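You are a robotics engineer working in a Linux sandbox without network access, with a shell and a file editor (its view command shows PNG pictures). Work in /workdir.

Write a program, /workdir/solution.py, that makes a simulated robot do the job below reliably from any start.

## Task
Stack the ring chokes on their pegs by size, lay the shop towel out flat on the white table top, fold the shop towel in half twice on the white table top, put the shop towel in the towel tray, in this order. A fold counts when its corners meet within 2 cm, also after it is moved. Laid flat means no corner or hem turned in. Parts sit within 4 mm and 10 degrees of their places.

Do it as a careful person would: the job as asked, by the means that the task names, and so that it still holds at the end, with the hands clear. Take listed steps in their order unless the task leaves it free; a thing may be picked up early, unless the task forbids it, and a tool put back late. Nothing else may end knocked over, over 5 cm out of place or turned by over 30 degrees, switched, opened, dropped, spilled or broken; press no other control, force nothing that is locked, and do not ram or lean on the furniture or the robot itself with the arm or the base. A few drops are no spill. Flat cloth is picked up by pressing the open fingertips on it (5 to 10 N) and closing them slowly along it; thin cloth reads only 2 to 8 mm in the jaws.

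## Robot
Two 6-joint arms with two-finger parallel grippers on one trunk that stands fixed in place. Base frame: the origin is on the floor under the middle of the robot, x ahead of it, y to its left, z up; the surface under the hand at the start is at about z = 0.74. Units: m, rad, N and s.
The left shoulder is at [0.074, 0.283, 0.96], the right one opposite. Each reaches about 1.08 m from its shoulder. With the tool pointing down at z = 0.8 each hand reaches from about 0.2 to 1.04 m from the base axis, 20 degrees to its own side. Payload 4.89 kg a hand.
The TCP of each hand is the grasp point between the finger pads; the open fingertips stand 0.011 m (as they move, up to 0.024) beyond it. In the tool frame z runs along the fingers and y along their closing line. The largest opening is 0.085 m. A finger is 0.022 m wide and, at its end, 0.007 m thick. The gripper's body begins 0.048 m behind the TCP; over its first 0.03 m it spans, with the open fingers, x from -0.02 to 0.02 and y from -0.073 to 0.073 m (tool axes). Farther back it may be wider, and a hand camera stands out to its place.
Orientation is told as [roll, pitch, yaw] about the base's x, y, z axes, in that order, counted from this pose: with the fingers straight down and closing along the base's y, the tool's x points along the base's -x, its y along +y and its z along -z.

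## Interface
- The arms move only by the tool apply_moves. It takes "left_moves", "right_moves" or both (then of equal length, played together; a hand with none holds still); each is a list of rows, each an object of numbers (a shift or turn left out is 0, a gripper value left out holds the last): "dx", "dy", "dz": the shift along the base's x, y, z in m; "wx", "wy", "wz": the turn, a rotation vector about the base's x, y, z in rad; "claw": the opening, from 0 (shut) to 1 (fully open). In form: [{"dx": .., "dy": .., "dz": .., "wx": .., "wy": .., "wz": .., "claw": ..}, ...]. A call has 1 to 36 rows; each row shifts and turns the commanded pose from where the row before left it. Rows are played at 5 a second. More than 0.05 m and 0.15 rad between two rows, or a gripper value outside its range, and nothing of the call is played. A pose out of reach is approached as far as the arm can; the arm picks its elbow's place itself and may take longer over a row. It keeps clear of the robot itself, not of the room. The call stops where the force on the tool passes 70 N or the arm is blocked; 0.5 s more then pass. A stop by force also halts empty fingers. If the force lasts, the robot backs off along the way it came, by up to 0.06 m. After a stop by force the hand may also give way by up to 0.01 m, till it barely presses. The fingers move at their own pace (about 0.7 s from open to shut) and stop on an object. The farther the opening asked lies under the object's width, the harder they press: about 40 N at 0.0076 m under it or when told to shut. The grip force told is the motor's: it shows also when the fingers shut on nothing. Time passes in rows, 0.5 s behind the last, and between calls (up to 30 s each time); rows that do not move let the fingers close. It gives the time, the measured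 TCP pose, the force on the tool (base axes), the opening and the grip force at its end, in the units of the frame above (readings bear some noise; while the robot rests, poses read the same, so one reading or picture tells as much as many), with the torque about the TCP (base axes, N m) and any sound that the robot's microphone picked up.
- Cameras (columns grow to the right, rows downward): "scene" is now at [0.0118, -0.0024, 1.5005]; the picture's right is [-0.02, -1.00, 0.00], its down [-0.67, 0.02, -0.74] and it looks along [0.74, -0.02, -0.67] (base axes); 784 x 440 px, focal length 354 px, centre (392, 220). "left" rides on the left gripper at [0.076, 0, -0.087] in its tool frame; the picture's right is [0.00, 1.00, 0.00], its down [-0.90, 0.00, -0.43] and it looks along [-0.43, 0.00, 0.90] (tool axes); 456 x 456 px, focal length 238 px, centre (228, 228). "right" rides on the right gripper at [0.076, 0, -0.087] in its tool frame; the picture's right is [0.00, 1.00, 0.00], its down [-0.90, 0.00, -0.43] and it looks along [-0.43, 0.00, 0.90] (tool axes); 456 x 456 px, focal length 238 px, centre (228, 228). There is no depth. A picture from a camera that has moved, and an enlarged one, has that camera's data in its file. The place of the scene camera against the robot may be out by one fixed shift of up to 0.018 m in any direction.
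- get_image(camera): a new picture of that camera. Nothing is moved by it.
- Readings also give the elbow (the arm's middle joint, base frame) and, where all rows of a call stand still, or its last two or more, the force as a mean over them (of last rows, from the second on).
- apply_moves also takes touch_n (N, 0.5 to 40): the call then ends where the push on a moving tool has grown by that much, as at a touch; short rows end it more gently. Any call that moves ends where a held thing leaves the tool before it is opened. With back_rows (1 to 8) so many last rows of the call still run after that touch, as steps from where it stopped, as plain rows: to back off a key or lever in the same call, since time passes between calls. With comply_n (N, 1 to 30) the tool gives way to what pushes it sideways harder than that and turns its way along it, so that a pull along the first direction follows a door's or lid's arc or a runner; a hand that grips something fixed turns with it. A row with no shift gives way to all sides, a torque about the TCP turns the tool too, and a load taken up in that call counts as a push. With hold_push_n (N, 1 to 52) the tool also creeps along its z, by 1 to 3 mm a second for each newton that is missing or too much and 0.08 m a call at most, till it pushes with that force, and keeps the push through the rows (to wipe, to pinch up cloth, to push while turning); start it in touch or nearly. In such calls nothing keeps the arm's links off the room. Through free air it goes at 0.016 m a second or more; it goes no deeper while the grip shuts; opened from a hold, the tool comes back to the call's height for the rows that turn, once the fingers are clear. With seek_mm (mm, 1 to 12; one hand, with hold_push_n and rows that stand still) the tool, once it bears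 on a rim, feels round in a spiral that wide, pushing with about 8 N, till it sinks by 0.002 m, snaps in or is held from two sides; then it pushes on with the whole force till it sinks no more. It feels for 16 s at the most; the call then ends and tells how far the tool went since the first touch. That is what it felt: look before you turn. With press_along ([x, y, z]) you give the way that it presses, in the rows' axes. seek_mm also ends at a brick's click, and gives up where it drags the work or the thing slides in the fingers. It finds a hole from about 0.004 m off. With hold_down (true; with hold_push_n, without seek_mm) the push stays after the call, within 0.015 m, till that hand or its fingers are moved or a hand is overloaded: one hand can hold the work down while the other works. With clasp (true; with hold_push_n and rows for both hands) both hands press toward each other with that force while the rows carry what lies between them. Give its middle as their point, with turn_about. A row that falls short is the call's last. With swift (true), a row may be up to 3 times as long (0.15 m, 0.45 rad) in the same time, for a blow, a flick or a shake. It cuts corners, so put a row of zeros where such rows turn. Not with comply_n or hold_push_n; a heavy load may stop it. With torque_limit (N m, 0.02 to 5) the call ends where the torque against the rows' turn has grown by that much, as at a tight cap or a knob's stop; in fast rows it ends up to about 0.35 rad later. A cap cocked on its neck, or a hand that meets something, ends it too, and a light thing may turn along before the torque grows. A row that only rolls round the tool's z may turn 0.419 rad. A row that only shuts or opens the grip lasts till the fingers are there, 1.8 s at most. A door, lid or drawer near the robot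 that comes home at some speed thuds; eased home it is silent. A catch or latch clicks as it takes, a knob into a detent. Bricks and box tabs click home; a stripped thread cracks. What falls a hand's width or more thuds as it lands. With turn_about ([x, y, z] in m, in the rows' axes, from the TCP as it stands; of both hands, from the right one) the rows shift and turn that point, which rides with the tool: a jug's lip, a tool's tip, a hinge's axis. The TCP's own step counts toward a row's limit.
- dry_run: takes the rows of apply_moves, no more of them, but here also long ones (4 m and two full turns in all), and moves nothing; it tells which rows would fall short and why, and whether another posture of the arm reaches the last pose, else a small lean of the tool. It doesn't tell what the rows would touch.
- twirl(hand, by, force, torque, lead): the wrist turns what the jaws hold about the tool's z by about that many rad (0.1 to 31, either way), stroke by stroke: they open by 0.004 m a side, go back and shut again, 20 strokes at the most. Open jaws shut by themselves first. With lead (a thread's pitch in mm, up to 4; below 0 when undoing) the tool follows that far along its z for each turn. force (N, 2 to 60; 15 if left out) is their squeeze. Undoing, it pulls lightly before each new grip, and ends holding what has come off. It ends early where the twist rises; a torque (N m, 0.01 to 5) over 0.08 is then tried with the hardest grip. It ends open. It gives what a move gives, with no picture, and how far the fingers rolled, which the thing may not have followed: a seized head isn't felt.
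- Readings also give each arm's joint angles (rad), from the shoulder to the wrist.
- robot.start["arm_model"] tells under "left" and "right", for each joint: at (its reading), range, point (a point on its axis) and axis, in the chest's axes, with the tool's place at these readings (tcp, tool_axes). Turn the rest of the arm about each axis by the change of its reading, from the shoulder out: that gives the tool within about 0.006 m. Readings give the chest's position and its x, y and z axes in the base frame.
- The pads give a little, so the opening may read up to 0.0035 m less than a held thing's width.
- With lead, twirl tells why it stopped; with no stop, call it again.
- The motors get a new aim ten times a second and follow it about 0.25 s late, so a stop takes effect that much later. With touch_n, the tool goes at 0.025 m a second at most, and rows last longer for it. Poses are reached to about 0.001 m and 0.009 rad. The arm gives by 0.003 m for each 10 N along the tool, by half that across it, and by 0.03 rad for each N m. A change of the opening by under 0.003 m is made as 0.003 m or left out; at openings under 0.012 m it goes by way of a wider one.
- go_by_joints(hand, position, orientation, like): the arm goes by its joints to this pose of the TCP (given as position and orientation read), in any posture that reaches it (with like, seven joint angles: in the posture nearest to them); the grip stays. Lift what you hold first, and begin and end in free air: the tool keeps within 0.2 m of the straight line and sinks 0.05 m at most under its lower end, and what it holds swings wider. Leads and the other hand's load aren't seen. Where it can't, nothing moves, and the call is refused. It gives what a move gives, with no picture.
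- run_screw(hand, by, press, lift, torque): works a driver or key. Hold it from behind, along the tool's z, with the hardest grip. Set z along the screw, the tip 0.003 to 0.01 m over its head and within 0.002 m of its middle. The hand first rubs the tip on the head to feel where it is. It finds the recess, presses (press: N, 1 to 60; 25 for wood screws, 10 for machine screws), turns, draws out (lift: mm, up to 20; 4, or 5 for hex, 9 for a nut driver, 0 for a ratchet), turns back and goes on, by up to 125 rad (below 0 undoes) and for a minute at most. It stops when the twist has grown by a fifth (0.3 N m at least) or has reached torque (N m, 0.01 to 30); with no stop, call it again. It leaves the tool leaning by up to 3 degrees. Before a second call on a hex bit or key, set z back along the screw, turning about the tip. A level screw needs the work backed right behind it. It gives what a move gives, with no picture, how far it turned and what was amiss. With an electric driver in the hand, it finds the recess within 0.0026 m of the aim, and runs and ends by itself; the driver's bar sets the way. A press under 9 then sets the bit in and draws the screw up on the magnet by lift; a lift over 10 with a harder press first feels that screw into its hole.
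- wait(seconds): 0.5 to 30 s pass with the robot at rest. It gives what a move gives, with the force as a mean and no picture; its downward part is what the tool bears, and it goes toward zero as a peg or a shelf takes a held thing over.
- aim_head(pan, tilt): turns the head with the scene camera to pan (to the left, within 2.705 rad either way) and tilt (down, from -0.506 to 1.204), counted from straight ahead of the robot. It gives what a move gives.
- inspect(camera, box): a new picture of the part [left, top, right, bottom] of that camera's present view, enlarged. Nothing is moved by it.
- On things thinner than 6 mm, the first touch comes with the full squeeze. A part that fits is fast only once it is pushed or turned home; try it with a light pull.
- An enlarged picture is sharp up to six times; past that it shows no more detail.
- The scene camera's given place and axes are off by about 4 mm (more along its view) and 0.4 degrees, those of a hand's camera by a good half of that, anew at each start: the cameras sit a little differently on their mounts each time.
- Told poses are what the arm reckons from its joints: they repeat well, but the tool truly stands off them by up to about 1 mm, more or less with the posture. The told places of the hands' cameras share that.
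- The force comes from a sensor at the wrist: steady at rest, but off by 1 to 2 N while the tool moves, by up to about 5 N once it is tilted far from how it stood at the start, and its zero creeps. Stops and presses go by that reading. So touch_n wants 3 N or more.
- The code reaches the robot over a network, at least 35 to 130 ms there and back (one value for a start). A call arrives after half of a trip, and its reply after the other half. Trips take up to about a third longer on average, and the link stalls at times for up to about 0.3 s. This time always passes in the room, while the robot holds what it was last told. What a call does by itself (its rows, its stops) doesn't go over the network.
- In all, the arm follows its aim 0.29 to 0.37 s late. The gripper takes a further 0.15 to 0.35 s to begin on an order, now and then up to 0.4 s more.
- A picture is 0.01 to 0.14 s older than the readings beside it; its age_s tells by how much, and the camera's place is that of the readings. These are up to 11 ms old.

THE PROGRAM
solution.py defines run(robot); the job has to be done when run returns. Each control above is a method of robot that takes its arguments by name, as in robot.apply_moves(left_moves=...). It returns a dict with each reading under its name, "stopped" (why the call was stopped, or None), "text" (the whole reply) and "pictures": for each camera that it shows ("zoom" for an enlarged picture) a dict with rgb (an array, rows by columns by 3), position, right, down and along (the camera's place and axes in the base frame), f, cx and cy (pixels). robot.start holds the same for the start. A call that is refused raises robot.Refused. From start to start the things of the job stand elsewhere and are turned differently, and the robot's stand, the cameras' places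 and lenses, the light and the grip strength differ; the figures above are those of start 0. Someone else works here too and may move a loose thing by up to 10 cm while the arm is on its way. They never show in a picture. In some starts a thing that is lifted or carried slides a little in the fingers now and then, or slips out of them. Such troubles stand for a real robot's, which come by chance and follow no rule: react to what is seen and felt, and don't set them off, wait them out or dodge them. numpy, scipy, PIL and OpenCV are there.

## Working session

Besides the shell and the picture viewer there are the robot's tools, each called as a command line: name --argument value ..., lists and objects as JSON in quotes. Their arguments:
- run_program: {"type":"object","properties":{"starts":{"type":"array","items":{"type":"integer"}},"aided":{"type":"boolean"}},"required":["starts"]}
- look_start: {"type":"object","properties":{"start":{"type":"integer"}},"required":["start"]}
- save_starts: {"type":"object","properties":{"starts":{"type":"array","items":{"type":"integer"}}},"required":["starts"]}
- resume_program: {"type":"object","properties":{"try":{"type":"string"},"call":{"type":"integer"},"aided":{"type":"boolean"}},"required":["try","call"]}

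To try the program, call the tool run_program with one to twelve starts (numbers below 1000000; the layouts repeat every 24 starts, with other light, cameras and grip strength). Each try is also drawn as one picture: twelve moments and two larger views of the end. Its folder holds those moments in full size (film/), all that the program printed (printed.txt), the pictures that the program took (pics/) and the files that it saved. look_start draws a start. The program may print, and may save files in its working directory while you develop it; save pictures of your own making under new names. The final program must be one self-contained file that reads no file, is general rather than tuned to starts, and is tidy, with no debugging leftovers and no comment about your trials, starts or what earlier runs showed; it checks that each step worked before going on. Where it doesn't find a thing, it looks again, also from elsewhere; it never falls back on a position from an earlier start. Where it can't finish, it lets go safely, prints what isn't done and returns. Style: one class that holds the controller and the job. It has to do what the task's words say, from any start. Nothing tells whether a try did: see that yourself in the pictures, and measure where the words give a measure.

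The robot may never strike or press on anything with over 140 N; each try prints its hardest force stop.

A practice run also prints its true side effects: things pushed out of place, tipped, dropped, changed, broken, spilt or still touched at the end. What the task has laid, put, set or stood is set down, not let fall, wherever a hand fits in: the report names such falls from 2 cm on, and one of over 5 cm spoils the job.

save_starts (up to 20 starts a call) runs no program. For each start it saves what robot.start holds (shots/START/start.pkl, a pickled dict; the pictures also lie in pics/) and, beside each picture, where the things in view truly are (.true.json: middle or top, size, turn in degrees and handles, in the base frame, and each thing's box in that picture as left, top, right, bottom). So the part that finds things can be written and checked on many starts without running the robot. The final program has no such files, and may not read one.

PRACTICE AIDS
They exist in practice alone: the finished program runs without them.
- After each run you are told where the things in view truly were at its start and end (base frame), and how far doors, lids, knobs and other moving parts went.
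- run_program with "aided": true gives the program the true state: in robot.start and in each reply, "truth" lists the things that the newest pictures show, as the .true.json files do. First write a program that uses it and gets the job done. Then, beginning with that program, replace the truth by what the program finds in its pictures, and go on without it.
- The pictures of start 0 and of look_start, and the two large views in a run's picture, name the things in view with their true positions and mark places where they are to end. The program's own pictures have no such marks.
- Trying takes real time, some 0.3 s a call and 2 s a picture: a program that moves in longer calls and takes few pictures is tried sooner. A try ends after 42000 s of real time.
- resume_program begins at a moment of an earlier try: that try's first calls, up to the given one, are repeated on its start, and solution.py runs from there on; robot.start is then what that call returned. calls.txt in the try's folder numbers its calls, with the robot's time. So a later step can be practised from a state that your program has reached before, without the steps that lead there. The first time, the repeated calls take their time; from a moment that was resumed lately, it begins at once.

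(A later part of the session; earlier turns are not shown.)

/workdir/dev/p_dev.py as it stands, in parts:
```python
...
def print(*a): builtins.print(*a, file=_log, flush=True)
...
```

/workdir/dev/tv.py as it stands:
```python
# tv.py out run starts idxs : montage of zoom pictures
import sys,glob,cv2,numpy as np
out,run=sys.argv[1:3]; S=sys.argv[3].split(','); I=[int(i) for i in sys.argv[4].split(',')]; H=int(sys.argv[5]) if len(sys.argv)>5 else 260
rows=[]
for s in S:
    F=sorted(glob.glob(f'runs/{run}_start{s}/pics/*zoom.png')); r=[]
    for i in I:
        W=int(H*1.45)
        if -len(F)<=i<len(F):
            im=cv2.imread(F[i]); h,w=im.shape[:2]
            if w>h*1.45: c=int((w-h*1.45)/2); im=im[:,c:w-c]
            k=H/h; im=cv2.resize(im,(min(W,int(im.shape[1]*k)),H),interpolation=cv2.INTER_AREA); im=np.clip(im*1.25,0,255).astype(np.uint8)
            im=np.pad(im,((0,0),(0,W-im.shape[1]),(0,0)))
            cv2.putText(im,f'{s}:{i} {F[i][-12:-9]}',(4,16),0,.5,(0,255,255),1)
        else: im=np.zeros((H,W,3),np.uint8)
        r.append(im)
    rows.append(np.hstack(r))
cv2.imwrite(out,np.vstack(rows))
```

```bash
cd /workdir; for s in 0 1 2 3 5; do echo "== $s"; sed -n '/^RINGS/,$p' runs/013_start$s/log.txt | grep -v taut | cut -c1-210; done
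```

```text
== 0
RINGS t332 n193  931.1047160625458
  shape [-201.   -3. -219.   -6.] 0.491 [9. 4. 0. 1.] 33 open 0.46 true-seen [[1,-26,0],[4,-3,0],[-12,10,0],[-7,-8,0]]
  pinch t350 n203 l:w9.6 [670,-123,747] lean0.00 r:w2.4 [775,-323,746] lean0.00
  hang 1 t369 n210 l:w9.6 [612,72,1096] lean0.00 r:w2.4 [612,-320,1095] lean0.00
   ! 213 left hand out of reach, approached as far as the arm can: row 1 (row 1: joint 3 at its end (1 is at the shoulder); short by 0.004 m and 0.0 rad)
  shape [  1.  19. -11.  16.] 1.039 [0. 2. 0. 0.] 24 open 0.98 true-seen [[1,1,0],[3,-1,0],[-17,7,17],[-24,4,26]]
  pinch t393 n221 l:w2.4 [646,92,746] lean0.00 r:w2.4 [646,-339,746] lean0.00
  hang -1 t404 n228 l:w2.4 [982,95,1096] lean0.56 r:w2.4 [982,-342,1095] lean0.50
  shape [-3. 18.  6. -3.] 1.05 [0. 5. 0. 5.] 19 open 0.99 true-seen [[13,-3,0],[3,-1,0],[-14,8,16],[-4,2,4]]
  pinch t430 n239 l:w2.4 [632,87,746] lean0.00 r:w2.4 [617,-337,746] lean0.00
  hang -1 t443 n246 l:w2.4 [981,91,1096] lean0.55 r:w2.4 [982,-340,1096] lean0.50
  shape [ -2.  14.   3. -20.] 1.041 [0. 6. 0. 5.] 19 open 0.99 true-seen [[1,-19,9],[3,-1,0],[-12,6,15],[-3,2,3]]
  pinch t466 n257 l:w2.9 [631,85,746] lean0.00 r:w2.4 [618,-339,746] lean0.00
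  hang -1 t478 n264 l:w2.9 [982,90,1096] lean0.56 r:w2.4 [982,-338,1095] lean0.49
  shape [ -8.  14.  -0. -23.] 1.038 [0. 7. 0. 5.] 19 open 0.98 true-seen [[2,-24,6],[4,-1,0],[-12,5,15],[-7,0,12]]
  pinch t503 n275 l:w2.9 [612,83,747] lean0.00 r:w2.4 [616,-334,745] lean0.00
  hang -1 t515 n282 l:w2.4 [982,89,1096] lean0.56 r:w2.4 [982,-336,1095] lean0.50
  shape [ -7.   9.  -7. -24.] 0.994 [3. 7. 0. 4.] 23 open 0.95 true-seen [[3,-19,11],[4,-1,0],[-9,3,12],[-18,1,21]]
  pinch t540 n293 l:w2.9 [619,84,746] lean0.00 r:w2.4 [617,-334,745] lean0.00
  hang -1 t552 n300 l:w2.9 [981,89,1096] lean0.55 r:w2.4 [982,-338,1095] lean0.50
  shape [ -9.   7.  -1. -42.] 0.958 [1. 0. 0. 4.] 17 open 0.92 true-seen [[5,-18,9],[2,1,2],[-10,4,12],[-9,2,8]]
  pinch t577 n311 l:w2.9 [606,88,746] lean0.00 r:w2.4 [620,-333,745] lean0.01
  hang -1 t590 n318 l:w2.9 [982,93,1096] lean0.56 r:w2.4 [981,-341,1095] lean0.50
ERR the shop towel does not lie flat
end 601.6 2910.095555305481 322
== 1
RINGS t358 n206  1019.6765871047974
  shape [-269.   -2. -225.   12.] 0.431 [9. 0. 0. 0.] 29 open 0.41 true-seen [[-10,-28,0],[-2,-4,0],[-13,-5,1],[-15,-32,0]]
  pinch t381 n216 l:w4.4 [658,-38,747] lean0.00 r:w2.1 [653,-199,748] lean0.01
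  hang 1 t402 n224 l:w4.4 [616,74,1096] lean0.00 r:w2.1 [617,-322,1096] lean0.00
   ! 227 left hand out of reach, approached as far as the arm can: row 1 (row 1: joint 3 at its end (1 is at the shoulder); short by 0.009 m and 0.0 rad)
  shape [-3. 29. -7.  0.] 1.028 [0. 3. 0. 4.] 26 open 0.98 true-seen [[1,0,0],[2,-3,0],[-25,8,25],[-4,1,3]]
  pinch t432 n235 l:w2.3 [632,85,746] lean0.00 r:w2.3 [637,-343,747] lean0.00
  hang -1 t446 n244 l:w2.3 [986,96,1096] lean0.56 r:w2.3 [986,-342,1095] lean0.51
  shape [ -0.  -0.  -2. -11.] 1.03 [0. 0. 0. 4.] 19 open 0.99 true-seen [[9,-4,0],[5,3,0],[-11,3,13],[0,2,0]]
  pinch t476 n255 l:w2.7 [639,85,747] lean0.01 r:w3.2 [639,-339,747] lean0.00
  hang -1 t488 n262 l:w2.7 [986,92,1096] lean0.58 r:w3.2 [985,-338,1095] lean0.50
  shape [-10.  -0.  -1. -28.] 0.988 [6. 2. 0. 5.] 19 open 0.94 true-seen [[1,-21,9],[13,5,0],[-10,3,12],[0,2,0]]
  pinch t517 n273 l:w3.6 [629,85,746] lean0.00 r:w2.3 [628,-329,748] lean0.00
  hang -1 t528 n280 l:w3.6 [986,87,1097] lean0.59 r:w2.3 [986,-336,1095] lean0.50
  shape [-12.  -7.   5. -37.] 0.951 [6. 1. 0. 0.] 19 open 0.92 true-seen [[6,-12,11],[12,6,0],[-10,3,12],[2,-3,0]]
  pinch t558 n291 l:w3.2 [616,83,746] lean0.01 r:w2.7 [625,-334,748] lean0.01
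  hang -1 t570 n298 l:w3.2 [986,89,1096] lean0.58 r:w2.7 [985,-336,1095] lean0.49
  shape [ -3. -16.  -2. -43.] 0.911 [1. 6. 0. 4.] 19 open 0.88 true-seen [[1,-10,7],[11,8,0],[-9,3,11],[1,1,0]]
  pinch t594 n309 l:w8.0 [620,91,746] lean0.00 r:w10.5 [619,-337,747] lean0.01
  hang -1 t606 n316 l:w4.0 [986,94,1096] lean0.55 r:w10.7 [986,-342,1095] lean0.49
  shape [ -4. -16.   0. -53.] 0.899 [0. 0. 0. 5.] 18 open 0.87 true-seen [[-3,-20,8],[13,4,0],[-10,2,11],[2,1,0]]
  pinch t631 n327 l:w4.0 [622,89,746] lean0.00 r:w11.5 [629,-338,747] lean0.01
  hang -1 t643 n334 l:w3.6 [986,95,1096] lean0.56 r:w11.5 [986,-343,1096] lean0.50
ERR the shop towel does not lie flat
end 654.6 3295.14297747612 338
== 2
RINGS t350 n173  1030.311702489853
  shape [-204.   -3. -223.   -7.] 0.472 [8. 0. 1. 1.] 33 open 0.45 true-seen [[-13,-25,0],[-3,-8,0],[-12,0,1],[-11,-13,0]]
  pinch t374 n183 l:w10.8 [643,-8,746] lean0.00 r:w3.2 [658,-231,746] lean0.00
  hang 1 t394 n191 l:w10.8 [620,76,1095] lean0.00 r:w3.2 [620,-320,1095] lean0.00
   ! 194 left hand out of reach, approached as far as the arm can: row 2 (row 2: joint 3 at its end (1 is at the shoulder); short by 0.015 m and 0.0 rad)
  shape [-23.  -2. -14.  -2.] 0.995 [0. 3. 0. 0.] 20 open 0.96 true-seen [[-1,-2,0],[-1,-6,0],[0,-2,0],[-5,1,4]]
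  pinch t421 n202 l:w11.2 [648,67,746] lean0.00 r:w2.4 [649,-345,746] lean0.01
  hang -1 t434 n209 l:w10.4 [990,95,1095] lean0.59 r:w2.4 [989,-338,1095] lean0.50
  shape [-5. -4. -7.  3.] 1.023 [1. 6. 1. 6.] 14 open 0.99 true-seen [[-1,-1,0],[-1,-6,0],[4,-3,0],[1,0,1]]
FLAT t446 n214  1880.9275715351105
  pinch t467 n220 l:w2.4 [951,99,747] lean0.27 r:w2.4 [944,-323,745] lean0.01
  lower [[13.  2.]
 [12. -2.]] true-seen [[0,0,0],[-2,-5,0]]
F1 t486 n233  open 0.53 maxgap 460 [[646,104,757],[651,-350,757],[620,-355,741],[632,102,741]] seen [[631, 102], [620, -349], [803, -365], [807, 95]] top 0.758
  pinch t501 n239 r:w2.4 [709,86,746] lean0.00
  lower [[-0. 58.]
 [ 0. 77.]] true-seen [[-1,-47,0],[-153,-45,16]]
  over t508 n245 r:w2.4 [698,-260,754] lean0.54 open 0.36 maxgap 312 [[638,-275,774],[643,-333,757],[619,-338,741],[634,-26,744]]
F2 t515 n250  open 0.36 maxgap 313 [[638,-297,751],[642,-333,757],[619,-338,741],[634,-25,744]] seen [[606, -14], [616, -330], [801, -347], [818, -97]] top 0.771
tray [ 0.787 -0.525] [1. 0.] [0.165 0.139]
  pinch t535 n257 r:w2.0 [671,-36,747] lean0.01
  hang t542 n259 r:w2.0 [910,-526,1008] lean0.01 open 0.21 maxgap 201 [[850,-376,741],[773,-391,741],[767,-432,770],[880,-561,903]]
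END open 0.23 maxgap 197 [[849,-381,741],[772,-392,741],[762,-404,745],[819,-576,745]] {'name': 'shop towel', 'centre': [0.822, -0.447, 0.767], 'corners': [[0.77, -0.321, 0.742], [0.697, -0.572, 0.755], [0.819,
end 553.2 2619.371770143509 264
== 3
RINGS t315 n181  883.7332322597504
  shape [-204.   -4. -219.   -1.] 0.478 [9. 0. 1. 0.] 33 open 0.45 true-seen [[-15,-17,0],[-2,-1,0],[-5,14,0],[-16,-5,0]]
  pinch t339 n191 l:w10.8 [771,35,746] lean0.01 r:w2.1 [738,-185,747] lean0.00
  hang 1 t358 n199 l:w10.8 [612,71,1096] lean0.01 r:w2.1 [611,-325,1096] lean0.00
   ! 202 left hand out of reach, approached as far as the arm can: row 1 (row 1: joint 3 at its end (1 is at the shoulder); short by 0.006 m and 0.0 rad)
  shape [  1. -16. -44.  -3.] 0.949 [0. 3. 0. 3.] 17 open 0.89 true-seen [[2,-1,0],[6,2,0],[-39,29,1],[-49,-20,12]]
  pinch t383 n210 l:w2.5 [634,83,746] lean0.00 r:w0.0 [639,-349,746] lean0.01
  shape [ -0. -22. -38. -13.] 0.957 [ 0.  1.  1. 10.] 16 open 0.87 true-seen [[2,0,0],[7,2,0],[-40,30,1],[-53,-17,11]]
  pinch t408 n220 l:w2.5 [625,80,746] lean0.01 r:w2.5 [630,-348,746] lean0.01
  hang -1 t420 n227 l:w2.5 [982,93,1096] lean0.56 r:w2.5 [982,-346,1095] lean0.50
  shape [-1. 28.  1. -7.] 1.048 [0. 5. 0. 2.] 21 open 0.99 true-seen [[15,-3,0],[5,4,0],[-17,14,20],[1,5,2]]
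  pinch t449 n238 l:w3.2 [632,83,746] lean0.01 r:w2.5 [615,-344,746] lean0.00
  hang -1 t464 n247 l:w2.9 [982,91,1096] lean0.56 r:w2.5 [982,-345,1096] lean0.50
  shape [ -4.  24.   1. -12.] 1.042 [1. 5. 0. 2.] 19 open 0.99 true-seen [[13,-7,0],[7,3,0],[-13,12,17],[0,4,3]]
  pinch t492 n258 l:w2.5 [620,84,746] lean0.01 r:w2.5 [612,-338,746] lean0.00
  hang -1 t504 n265 l:w2.5 [982,87,1096] lean0.56 r:w2.5 [982,-339,1095] lean0.49
  shape [ -1.  21.  -2. -26.] 1.027 [0. 5. 0. 3.] 20 open 0.97 true-seen [[15,-25,0],[6,3,0],[-13,11,17],[-4,4,8]]
  pinch t528 n276 l:w2.9 [626,93,746] lean0.00 r:w2.5 [610,-331,746] lean0.00
  hang -1 t540 n283 l:w2.9 [982,88,1096] lean0.56 r:w2.5 [982,-342,1095] lean0.50
  shape [ -3.  20.  -8. -26.] 1.028 [inf  5.  0.  3.] 24 open 0.96 true-seen [[7,-30,9],[6,2,0],[-12,10,16],[-19,2,24]]
  pinch t565 n294 l:w2.5 [620,90,745] lean0.01 r:w2.5 [610,-334,747] lean0.00
  hang -1 t577 n301 l:w2.5 [982,89,1096] lean0.56 r:w2.5 [982,-342,1095] lean0.50
ERR the shop towel does not lie flat
end 588.8 2950.4549536705017 305
== 5
RINGS t347 n179  1047.2792737483978
  shape [-201.   -0. -221.   -4.] 0.477 [8. 0. 1. 1.] 34 open 0.45 true-seen [[-14,-24,0],[-3,-7,0],[-17,-2,2],[-15,-15,0]]
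  pinch t365 n189 l:w9.2 [695,13,746] lean0.00 r:w3.2 [706,-214,747] lean0.00
  hang 1 t385 n197 l:w9.2 [617,80,1095] lean0.00 r:w3.2 [617,-323,1095] lean0.01
   ! 200 left hand out of reach, approached as far as the arm can: row 1 (row 1: joint 3 at its end (1 is at the shoulder); short by 0.005 m and 0.0 rad)
  shape [-9. 19. -5.  4.] 1.018 [3. 3. 0. 0.] 18 open 0.97 true-seen [[0,1,0],[-4,-3,0],[-21,0,16],[-5,-1,3]]
FLAT t396 n202  1519.1577322483063
  pinch t414 n208 l:w2.3 [952,96,748] lean0.23 r:w1.7 [976,-324,746] lean0.03
  lower [[ 7.  7.]
 [13.  0.]] true-seen [[-1,0,0],[-4,-3,0]]
F1 t433 n221  open 0.52 maxgap 457 [[636,93,756],[665,-360,747],[641,-361,741],[627,95,741]] seen [[626, 94], [643, -357], [832, -361], [801, 98]] top 0.757
  pinch t446 n227 r:w2.3 [704,82,746] lean0.01
  lower [[-2. 70.]
 [-5. 74.]] true-seen [[-1,-58,0],[-163,-57,5]]
  over t454 n233 r:w2.3 [721,-258,755] lean0.56 open 0.34 maxgap 270 [[652,-267,776],[664,-344,746],[640,-345,741],[635,-76,743]]
F2 t460 n238  open 0.34 maxgap 270 [[656,-255,774],[664,-344,746],[640,-345,741],[635,-76,743]] seen [[618, -37], [640, -340], [829, -345], [825, -93]] top 0.774
tray [ 0.791 -0.529] [1. 0.] [0.165 0.139]
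  pinch t478 n245 r:w5.3 [720,-326,746] lean0.00
  hang t484 n247 r:w4.8 [667,-529,1008] lean0.01 open 0.16 maxgap 167 [[613,-438,754],[697,-571,1005],[711,-573,993],[616,-487,762]]
END open 0.34 maxgap 297 [[610,-482,751],[886,-591,747],[874,-612,745],[630,-525,758]] {'name': 'shop towel', 'centre': [0.708, -0.481, 0.759], 'corners': [[0.588, -0.392, 0.78], [0.577, -0.528, 0.749], [0.874,
end 496.1 2256.912724494934 252
```

```bash
cd /workdir; for s in 4 6 8 15 23; do echo "== $s"; sed -n '/^RINGS/,$p' runs/013_start$s/log.txt | grep -v -e taut -e '  ! ' -e hang -e ^tray -e ^END| cut -c1-170; done; ls runs/013_start0/pics/*zoom.png | tail -12; ls runs/013_start5/pics/*zoom.png | tail -16
```

```text
== 4
RINGS t321 n190  930.1178481578827
  shape [-201.   -2. -221.   -4.] 0.483 [8. 1. 1. 1.] 33 open 0.46 true-seen [[-11,-26,0],[-3,-6,0],[-15,1,0],[-13,-14,0]]
  pinch t343 n200 l:w4.8 [663,-6,747] lean0.00 r:w3.8 [718,-223,746] lean0.00
  shape [-10. -20.  -6. -24.] 0.996 [1. 2. 2. 2.] 20 open 0.96 true-seen [[-5,1,5],[6,9,0],[-3,-3,0],[-4,-1,2]]
  pinch t388 n219 l:w1.9 [651,90,746] lean0.01 r:w3.2 [626,-328,746] lean0.00
  shape [-13. -41.   3.  -9.] 1.002 [ 7. inf  2.  0.] 15 open 0.97 true-seen [[-9,0,17],[3,19,0],[-3,-2,0],[-6,-2,5]]
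  pinch t431 n239 l:w2.6 [632,74,747] lean0.00 r:w2.6 [628,-338,746] lean0.00
  shape [ -3. -63.   4. -20.] 0.905 [0. 4. 3. 0.] 11 open 0.88 true-seen [[13,-6,0],[17,16,6],[-3,-3,0],[-5,-2,5]]
  pinch t473 n259 l:w3.5 [634,87,747] lean0.00 r:w2.6 [634,-337,748] lean0.00
  shape [ -4. -74.   3. -35.] 0.855 [0. 4. 2. 0.] 14 open 0.84 true-seen [[17,0,0],[35,22,2],[-4,-3,0],[-5,-2,5]]
  pinch t513 n277 l:w3.5 [625,82,746] lean0.00 r:w2.9 [630,-340,746] lean0.00
  shape [ -8. -88.   4. -58.] 0.795 [9. 6. 2. 0.] 20 open 0.78 true-seen [[25,4,1],[35,23,0],[-3,-3,0],[-4,-2,5]]
  pinch t553 n295 l:w3.5 [607,80,747] lean0.00 r:w2.9 [620,-338,746] lean0.00
  shape [  -6. -102.    5.  -47.] 0.789 [ 9. 12.  2.  0.] 20 open 0.77 true-seen [[23,5,7],[54,21,0],[-4,-3,0],[-3,-2,4]]
  pinch t594 n313 l:w5.8 [617,86,746] lean0.00 r:w3.5 [623,-333,746] lean0.00
ERR the shop towel does not lie flat
end 616.8 3468.6245942115784 324
== 6
RINGS t302 n176  870.5860893726349
  shape [-200.   -5. -222.   -6.] 0.472 [8. 0. 1. 0.] 33 open 0.45 true-seen [[-15,-25,0],[1,-8,0],[-7,2,0],[-13,-14,0]]
  pinch t321 n186 l:w11.3 [703,19,746] lean0.01 r:w0.0 [701,-209,747] lean0.00
  shape [-191.   -4. -242.    1.] 0.494 [5. 0. 0. 0.] 25 open 0.47 true-seen [[-15,-26,0],[3,-7,0],[-8,6,0],[-14,-36,0]]
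  pinch t345 n196 l:w9.7 [695,21,746] lean0.00 r:w2.3 [688,-212,747] lean0.00
  shape [-2. 16. -1.  0.] 1.027 [0. 3. 0. 3.] 19 open 0.99 true-seen [[0,-1,0],[0,-7,0],[-10,-2,12],[2,0,0]]
  pinch t389 n214 l:w2.3 [640,91,746] lean0.01 r:w2.3 [645,-336,746] lean0.00
  shape [ -6.  13.   5. -17.] 1.031 [2. 5. 0. 4.] 17 open 1.0 true-seen [[4,-5,0],[0,-7,0],[-11,0,14],[4,-1,0]]
FLAT t413 n226  1792.8292682170868
  pinch t433 n232 l:w2.3 [934,101,746] lean0.09 r:w2.0 [948,-334,745] lean0.00
  lower [[ 6.  0.]
 [11. -3.]] true-seen [[1,-2,0],[1,-6,0]]
F1 t451 n245  open 0.54 maxgap 461 [[639,103,759],[635,-354,744],[613,-357,741],[617,101,741]] seen [[616, 102], [611, -350], [802, -363], [799, 99]] top 0.759
  pinch t465 n251 r:w2.3 [692,87,746] lean0.00
  lower [[-2. 50.]
 [-1. 68.]] true-seen [[2,-40,0],[-168,-42,3]]
  over t472 n257 r:w2.3 [689,-268,754] lean0.55 open 0.36 maxgap 237 [[660,-271,775],[633,-337,744],[612,-340,741],[587,-104,751]]
F2 t478 n262  open 0.36 maxgap 236 [[656,-298,750],[633,-337,744],[612,-340,741],[588,-105,751]] seen [[591, -21], [608, -332], [799, -345], [810, -96]] top 0.771
  pinch t493 n269 r:w2.0 [656,-40,747] lean0.00
end 511.0 2514.8464818000793 276
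== 8
RINGS t306 n168  871.3647227287292
  shape [-202.   -2. -221.   -7.] 0.481 [8. 2. 1. 2.] 33 open 0.45 true-seen [[-7,-28,0],[-1,-9,0],[-13,1,1],[-9,-14,0]]
  pinch t329 n178 l:w4.4 [697,-84,746] lean0.00 r:w3.1 [763,-299,747] lean0.00
  shape [ -6.  18. -11.   4.] 1.011 [0. 2. 0. 6.] 20 open 0.97 true-seen [[0,0,0],[-1,-6,0],[-17,1,16],[-10,1,8]]
  pinch t372 n197 l:w2.1 [639,76,746] lean0.00 r:w2.3 [652,-348,747] lean0.00
  shape [-12.  14.  -8.   3.] 1.022 [2. 4. 0. 5.] 18 open 0.98 true-seen [[-3,0,5],[-1,-4,0],[-12,-1,12],[-8,0,7]]
FLAT t396 n209  1656.1729118824005
  pinch t413 n216 l:w2.3 [948,99,748] lean0.21 r:w1.6 [957,-325,746] lean0.00
  lower [[11.  5.]
 [14. -3.]] true-seen [[-3,0,5],[-1,-5,0]]
F1 t431 n229  open 0.53 maxgap 456 [[640,107,760],[652,-335,761],[624,-349,741],[628,105,745]] seen [[629, 106], [624, -343], [814, -355], [803, 106]] top 0.761
  pinch t444 n235 r:w2.3 [705,94,747] lean0.00
  lower [[-1. 68.]
 [-4. 83.]] true-seen [[29,-43,20],[-159,-46,20]]
  over t451 n241 r:w2.3 [701,-244,754] lean0.55 open 0.35 maxgap 263 [[637,-249,775],[651,-318,761],[623,-332,741],[603,-70,746]]
F2 t457 n246  open 0.35 maxgap 262 [[640,-217,759],[651,-318,761],[623,-332,741],[603,-71,746]] seen [[600, -13], [621, -325], [810, -339], [818, -85]] top 0.772
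  pinch t475 n253 r:w2.3 [663,-28,747] lean0.00
end 492.4 2365.665263414383 260
== 15
RINGS t392 n227  1123.9197828769684
  shape [-201.   -2. -218.   -1.] 0.487 [8. 0. 1. 2.] 33 open 0.45 true-seen [[-10,-22,0],[0,-3,0],[-10,14,0],[-14,-11,0]]
  pinch t414 n237 l:w10.8 [656,-16,747] lean0.01 r:w0.0 [684,-239,746] lean0.01
  shape [-197.   20. -241.    5.] 0.524 [5. 9. 2. 0.] 26 open 0.49 true-seen [[-9,-24,0],[10,-7,0],[-17,15,0],[-14,-32,0]]
  pinch t434 n247 l:w11.2 [653,-14,747] lean0.01 r:w2.4 [656,-245,746] lean0.00
  shape [ -7.  17. -32.  23.] 1.032 [2. 2. 4. 0.] 26 open 0.96 true-seen [[1,1,0],[1,2,0],[-7,6,6],[-37,-5,30]]
  pinch t480 n265 l:w2.4 [635,125,746] lean0.00 r:w2.4 [635,-301,745] lean0.00
  shape [ 1. 12.  2. -8.] 1.037 [0. 5. 6. 2.] 18 open 0.98 true-seen [[7,-1,0],[1,2,0],[-6,5,5],[-8,-1,3]]
FLAT t504 n277  2006.1917700767517
  pinch t519 n283 l:w2.4 [946,153,746] lean0.06 r:w1.9 [953,-278,746] lean0.00
  lower [[-1.  2.]
 [17. -5.]] true-seen [[1,0,0],[1,3,0]]
F1 t539 n298  open 0.52 maxgap 457 [[635,145,757],[641,-299,753],[616,-309,741],[632,148,741]] seen [[628, 146], [613, -310], [798, -327], [809, 141]] top 0.757
  pinch t557 n304 r:w3.6 [706,127,746] lean0.00
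  lower [[  1.  83.]
 [  0. 108.]] true-seen [[27,-54,12],[-157,-61,12]]
  over t564 n310 r:w3.6 [693,-193,755] lean0.55 open 0.29 maxgap 102 [[623,-208,774],[641,-280,753],[616,-290,741],[635,-190,771]]
F2 t570 n315  open 0.29 maxgap 71 [[622,-232,746],[641,-280,753],[616,-290,741],[638,-222,763]] seen [[614, -39], [611, -291], [796, -306], [815, -66]] top 0.788
  pinch t583 n322 r:w2.4 [691,-281,746] lean0.00
end 600.6 2670.279621362686 329
== 23
RINGS t347 n180  1078.5036451816559
  shape [-198.   -3. -254.  -30.] 0.444 [8. 0. 2. 0.] 27 open 0.42 true-seen [[-5,-28,0],[1,-6,0],[-12,-3,1],[14,-23,0]]
  pinch t370 n190 l:w3.6 [618,13,747] lean0.00 r:w2.4 [716,-196,747] lean0.00
  shape [ -2. -16. -47. -21.] 0.935 [0. 3. 3. 2.] 14 open 0.89 true-seen [[-1,-1,0],[-1,-5,0],[-33,3,20],[-48,-19,4]]
  pinch t418 n209 l:w2.4 [650,142,746] lean0.00 r:w2.4 [646,-285,746] lean0.00
  shape [-3. 12. -6.  4.] 1.029 [1. 7. 0. 4.] 16 open 1.0 true-seen [[0,0,0],[-1,-4,0],[-7,-2,10],[1,-1,2]]
FLAT t441 n221  1917.293331861496
  pinch t456 n227 l:w2.4 [946,152,746] lean0.05 r:w1.9 [956,-274,745] lean0.00
  lower [[10.  2.]
 [16. -3.]] true-seen [[1,-1,0],[-2,-4,0]]
F1 t474 n240  open 0.52 maxgap 459 [[632,152,755],[644,-300,745],[626,-307,741],[627,151,741]] seen [[626, 151], [625, -302], [808, -310], [805, 150]] top 0.756
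  pinch t488 n246 r:w2.4 [703,137,746] lean0.01
  lower [[-4. 93.]
 [-4. 95.]] true-seen [[22,-74,4],[-161,-67,4]]
  over t495 n252 r:w2.4 [702,-182,755] lean0.55 open 0.36 maxgap 275 [[630,-178,771],[643,-282,745],[624,-289,741],[623,-14,747]]
F2 t501 n257  open 0.36 maxgap 275 [[631,-163,758],[643,-282,745],[624,-289,741],[623,-14,748]] seen [[610, 49], [622, -283], [805, -292], [815, -32]] top 0.77
  pinch t514 n264 r:w6.7 [701,-273,747] lean0.00
end 531.9 2514.4434628486633 271
runs/013_start0/pics/207_zoom.png
runs/013_start0/pics/224_zoom.png
runs/013_start0/pics/227_zoom.png
runs/013_start0/pics/229_zoom.png
runs/013_start0/pics/230_zoom.png
runs/013_start0/pics/231_zoom.png
runs/013_start0/pics/251_zoom.png
runs/013_start0/pics/271_zoom.png
runs/013_start0/pics/290_zoom.png
runs/013_start0/pics/310_zoom.png
runs/013_start0/pics/329_zoom.png
runs/013_start0/pics/348_zoom.png
runs/013_start5/pics/210_zoom.png
runs/013_start5/pics/213_zoom.png
runs/013_start5/pics/214_zoom.png
runs/013_start5/pics/215_zoom.png
runs/013_start5/pics/235_zoom.png
runs/013_start5/pics/250_zoom.png
runs/013_start5/pics/255_zoom.png
runs/013_start5/pics/256_zoom.png
runs/013_start5/pics/265_zoom.png
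runs/013_start5/pics/267_zoom.png
runs/013_start5/pics/269_zoom.png
runs/013_start5/pics/273_zoom.png
runs/013_start5/pics/274_zoom.png
runs/013_start5/pics/275_zoom.png
runs/013_start5/pics/284_zoom.png
runs/013_start5/pics/290_zoom.png
```

```bash
cd /workdir; python3 dev/tv.py dev/v.png 013 0,1,3 -7,-6,-5,-4,-2 270
```

```text
(no output)
```

View /workdir/dev/v.png

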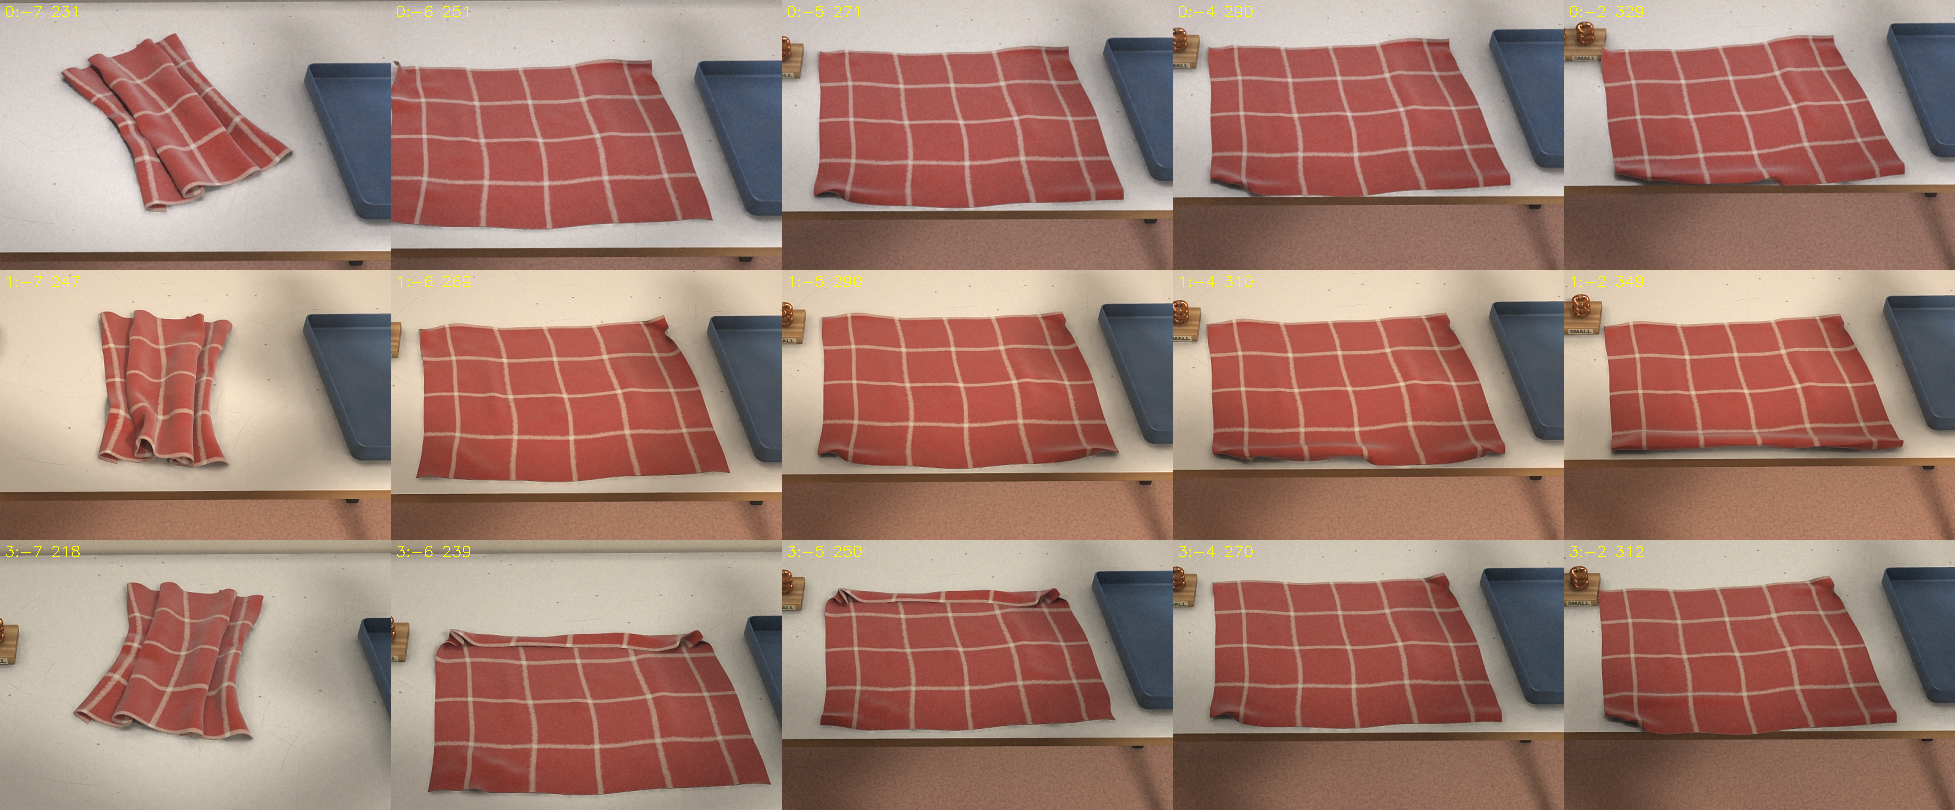

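```bash
cd /workdir; python3 dev/tv.py dev/v.png 013 5,23,6 -10,-8,-7,-6,-5,-4 250
```

```text
(no output)
```

View /workdir/dev/v.png

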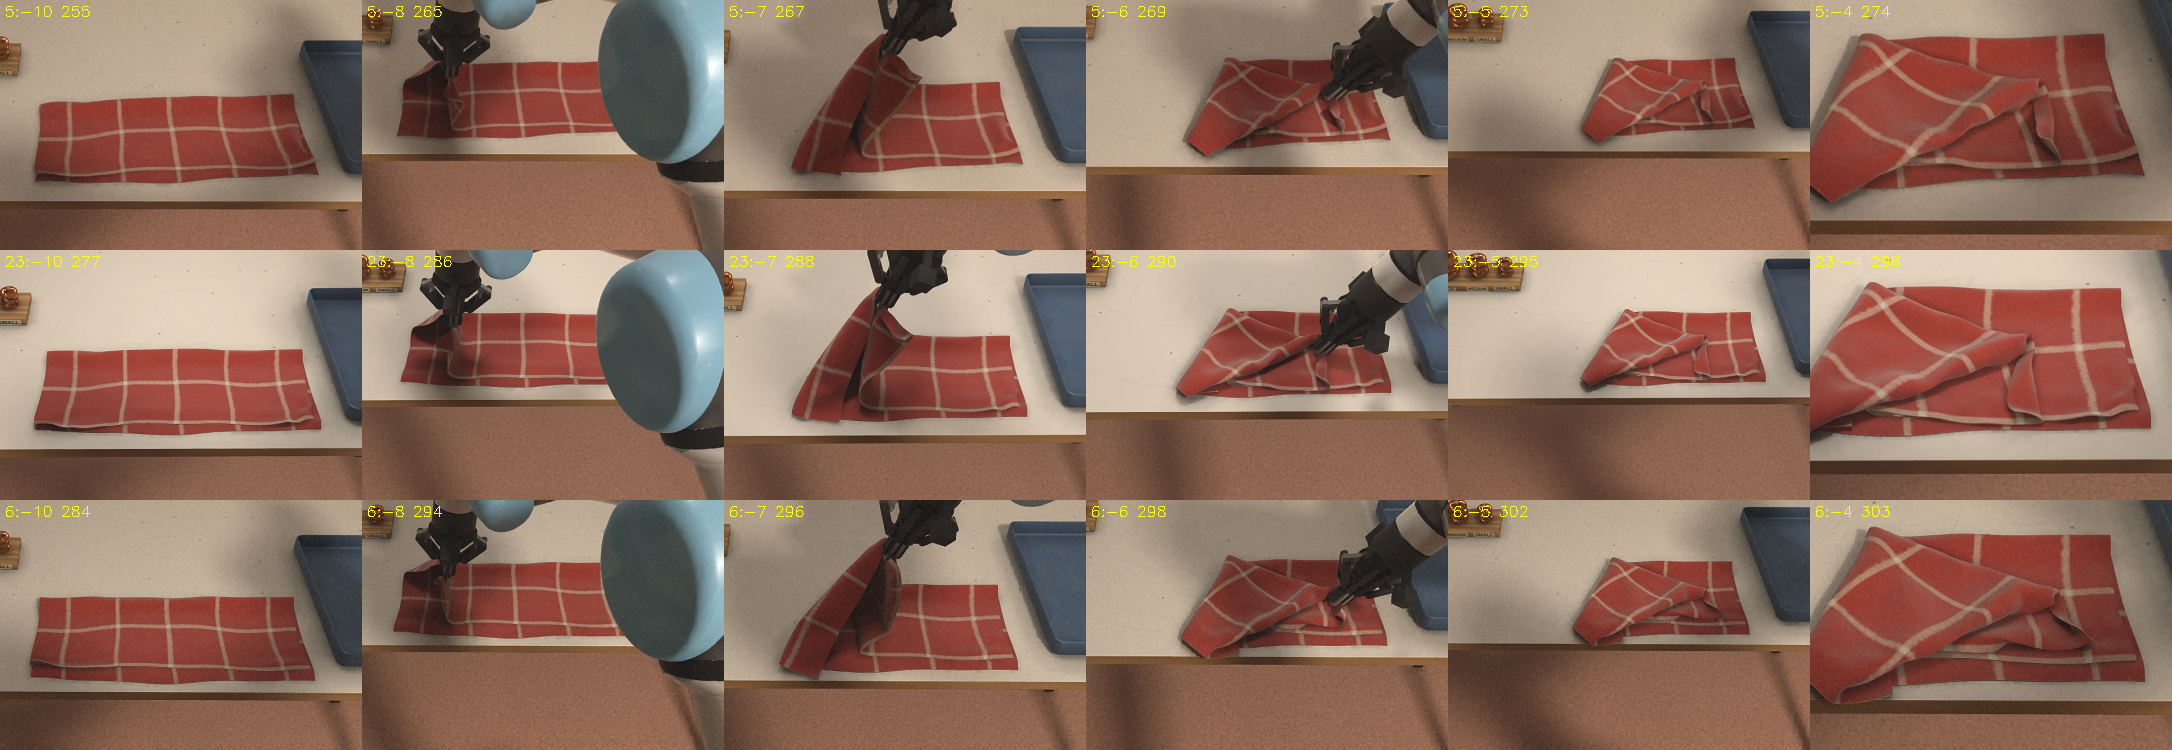

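```bash
cd /workdir
for f in runs/011_start*/log.txt; do echo $f; grep -E '^(fold|pass|A|B|F)' $f | cut -c1-170 | tail -3; done; cat dev/x_base2.py | head -60
```

```text
runs/011_start0/log.txt
passB t 87.5 open 0.95 top 0.764 [[631, 92, 750], [619, -364, 749], [948, -296, 741], [967, 62, 757]]
passA t 117.5 open 0.99 top 0.763 [[621, 90, 751], [623, -343, 763], [962, -373, 741], [963, 80, 755]]
fold1 t 144.0 open 0.43 top 0.761 [[616, 91, 749], [618, -355, 743], [652, -353, 746], [662, 78, 754]]
runs/011_start10/log.txt
passA t 57.4 open 0.95 top 0.762 [[624, 56, 741], [626, -328, 741], [963, -351, 741], [959, 107, 747]]
passB t 88.6 open 0.99 top 0.755 [[586, 98, 744], [613, -358, 747], [941, -348, 741], [937, 100, 747]]
fold1 t 114.1 open 0.65 top 0.778 [[620, 102, 741], [613, -353, 745], [638, -359, 754], [934, -37, 757]]
runs/011_start12/log.txt
passA t 55.0 open 0.94 top 0.762 [[633, 94, 741], [630, -329, 741], [966, -340, 741], [948, 119, 746]]
passB t 84.4 open 1.0 top 0.751 [[617, 115, 749], [612, -343, 741], [956, -350, 741], [940, 100, 742]]
fold1 t 110.3 open 0.54 top 0.756 [[626, 134, 746], [633, -322, 741], [610, -331, 752], [605, 118, 741]]
runs/011_start15/log.txt
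passA t 126.5 open 0.95 top 0.761 [[592, 119, 757], [607, -280, 741], [899, -317, 741], [935, 90, 747]]
passB t 159.6 open 0.45 top 0.776 [[697, 170, 741], [686, -91, 742], [854, 170, 741], [962, 120, 748]]
fold1 t 179.2 open 0.45 top 0.776 [[697, 170, 741], [686, -91, 742], [854, 170, 741], [962, 120, 748]]
runs/011_start16/log.txt
passA t 134.1 open 0.38 top 0.776 [[602, 136, 752], [866, 130, 750], [885, -147, 741], [924, 139, 741]]
passB t 166.4 open 0.87 top 0.758 [[698, 113, 741], [621, -319, 741], [949, -352, 745], [946, 102, 741]]
fold1 t 189.1 open 0.43 top 0.778 [[685, 116, 741], [622, -309, 741], [650, -301, 771], [734, 94, 751]]
runs/011_start17/log.txt
passA t 129.1 open 0.37 top 0.777 [[630, 123, 741], [962, 163, 769], [928, -79, 741], [926, 137, 777]]
passB t 160.2 open 0.24 top 0.789 [[666, 139, 757], [769, 149, 754], [660, 25, 741], [957, 133, 756]]
fold1 t 188.5 open 0.25 top 0.788 [[642, 127, 765], [752, 140, 753], [673, -7, 741], [924, 152, 753]]
runs/011_start2/log.txt
passA t 132.8 open 0.36 top 0.782 [[724, -373, 747], [644, -325, 762], [923, -215, 760], [922, -114, 742]]
passB t 161.4 open 0.33 top 0.792 [[692, 115, 744], [708, -123, 745], [805, 110, 741], [973, 73, 743]]
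fold1 t 183.3 open 0.34 top 0.787 [[687, 126, 746], [707, -123, 746], [805, 110, 741], [975, 74, 743]]
runs/011_start3/log.txt
passA t 112.3 open 0.89 top 0.766 [[665, 99, 741], [618, -334, 741], [950, -384, 741], [965, 71, 753]]
passB t 143.7 open 0.91 top 0.763 [[643, 118, 741], [618, -325, 751], [943, -351, 741], [948, 89, 755]]
fold1 t 170.0 open 0.49 top 0.76 [[610, 126, 741], [634, -324, 751], [655, -322, 750], [675, 113, 756]]
runs/011_start6/log.txt
passA t 132.1 open 0.86 top 0.766 [[598, 29, 741], [631, -335, 744], [927, -301, 741], [880, 141, 750]]
passB t 161.2 open 0.97 top 0.756 [[615, 102, 743], [620, -346, 743], [955, -350, 741], [954, 97, 756]]
fold1 t 187.8 open 0.49 top 0.765 [[620, 102, 744], [634, -345, 741], [653, -343, 755], [648, 94, 765]]
runs/011_start8/log.txt
passA t 62.3 open 0.94 top 0.771 [[624, 62, 741], [627, -331, 741], [968, -338, 741], [949, 120, 746]]
passB t 93.6 open 0.99 top 0.756 [[612, 119, 741], [612, -341, 741], [950, -349, 741], [953, 88, 756]]
fold1 t 119.1 open 0.52 top 0.756 [[605, 123, 741], [628, -334, 741], [611, -328, 751], [613, 122, 747]]

class Y(X):
    def side_for(s, h, p, yaw):
        return heading(yaw) * np.sign(heading(yaw) @ s.outward(h, p))
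    def pinch2(s, G, w=0.04, push=7, n=6, delta=0.0, height=0.05, tag=''):
        """G: hand -> (xy, inward unit, yaw)"""
        goals = {}
        for h, (p, u, yaw) in G.items():
            g = s.within_reach(h, pose_at(np.r_[p, s.table_z + 0.02], yaw, delta * u), s.side_for(h, p, yaw))
            if g is None: g = s.within_reach(h, pose_at(np.r_[p, s.table_z + 0.02], yaw, delta * u)); print('  lean outward')
            goals[h] = g
        s.travel(goals, opening=w, height=height)
        s.move({h: [g - (0, 0, 0.014 + TIP - tip_length(w) - 0.011 * np.hypot(*g[4:]), 0, 0, 0)] for h, g in goals.items()}, step=0.006, rest=0)
        s.play({h: [{}] * 4 for h in G}, hold_push_n=push, press_along=[0, 0, -1]); s.st('down', G)
        for _ in range(3):
            o = max(s.opening(h) for h in G); k = max(2, int(round(n * o / w)))
            if not s.play({h: [{'claw': float(c)} for c in np.linspace(s.opening(h) / 0.085, 0, k + 1)[1:]] + [{}] for h in G}, hold_push_n=push, press_along=[0, 0, -1]): break
        s.grip(list(G), 0)
        s.st('shut' + tag + ' lean' + str([round(float(np.hypot(*g[4:])), 2) for g in goals.values()]), G)
    def lead(s, W, step=0.03, **k):
        """W: hand -> [(tip, yaw, lean)]"""
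        P = {}
        for h, ws in W.items():
            P[h] = []
            for w in ws:
                g = s.within_reach(h, pose_at(*w), np.array([1.0, 0]))
                if g is None: g = pose_at(*w); print('  unreachable', h, w)
                P[h].append(g)
        for _ in range(3):
            if not s.move(P, step=step, **k): return
            h = list(P)[0]; i = int(np.argmin([gap(g[:3], s.pose(h)[:3]) for g in P[h]]))
            P = {h: p[min(i + 1, len(p) - 1):] for h, p in P.items()}
    def corner_grips(s, far, kind, C=None, inset=0.012, side=0.012):
        C = s.corners()[:, :2] if C is None else C
        a, b = (3, 2) if far else (0, 1)
        e2 = unit(C[a] - C[b]); e1 = -left_of(e2); inw = -e1 if far else e1; G = {}
        for h, i, sg in (('left', a, 1), ('right', b, -1)):
            if kind == 'hem':
                G[h] = (C[i] + inset * inw - sg * side * e2, inw, bearing(e1) + (np.pi / 2 if (h == 'right' or (far and s.flip)) else -np.pi / 2))
            else:
                G[h] = (C[i] + side * inw - sg * inset * e2, -sg * e2, bearing(e1))
        return G
    flip = True
    def yaws(s):
        return {h: round(s.pose(h)[3] / (np.pi / 2)) * np.pi / 2 for h in HANDS}
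    def both(s, pts, yc, half):
        Y_ = s.yaws()
        return {h: [((x, yc + sg * half * f, s.table_z + z), Y_[h], (d(t), 0)) for x, z, t, f in pts] for h, sg in (('left', 1), ('right', -1))}
    def up(s, z=0.03, hs=HANDS):
        s.lead({h: [(s.tip(h) + (0, 0, z), s.pose(h)[3], s.pose(h)[4:])] for h in hs}, step=0.02, rest=0)
    def hangshot(s, tag, x, yc):
        s.look('scene', [(x, yc + a, z) for a in (-.3, .3) for z in (.72, 1.12)]); print(tag, np.round(s.corners() * 1000).astype(int).tolist()); s.st(tag)
    def open_up(s, hs, w, back=0.035):
        s.grip(hs, w); s.move({h: [s.shifted(h, -back * finger_axis(s.pose(h)))] for h in hs}, step=0.015, rest=0)
    def away(s, hs=HANDS):
        P = {}
        for h, sg in (('left', 1), ('right', -1)):
            if h in hs:
                p = s.pose(h); P[h] = [s.within_reach(h, p + (-0.02, 0, .06, 0, 0, 0)), (0.62, -0.12 + s.dy + sg * 0.42, 0.92, p[3], 0, 0)]
        s.move(P, rest=0)
```

```bash
cd /workdir; python3 - <<'E'
import cv2,numpy as np
a=cv2.imread('runs/013_start23/pics/278_zoom.png'); b=cv2.imread('runs/013_start1/pics/290_zoom.png'); print(a.shape,b.shape)
a=cv2.resize(a,None,fx=1.3,fy=1.3); b=cv2.resize(b,None,fx=1.3,fy=1.3)
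w=min(a.shape[1],b.shape[1]); im=np.vstack([a[a.shape[0]//5:-a.shape[0]//6,:w],b[:,:w]]); cv2.imwrite('dev/v.png',np.clip(im*1.2,0,255).astype(np.uint8))
E
```

```text
(440, 784, 3) (440, 784, 3)
```

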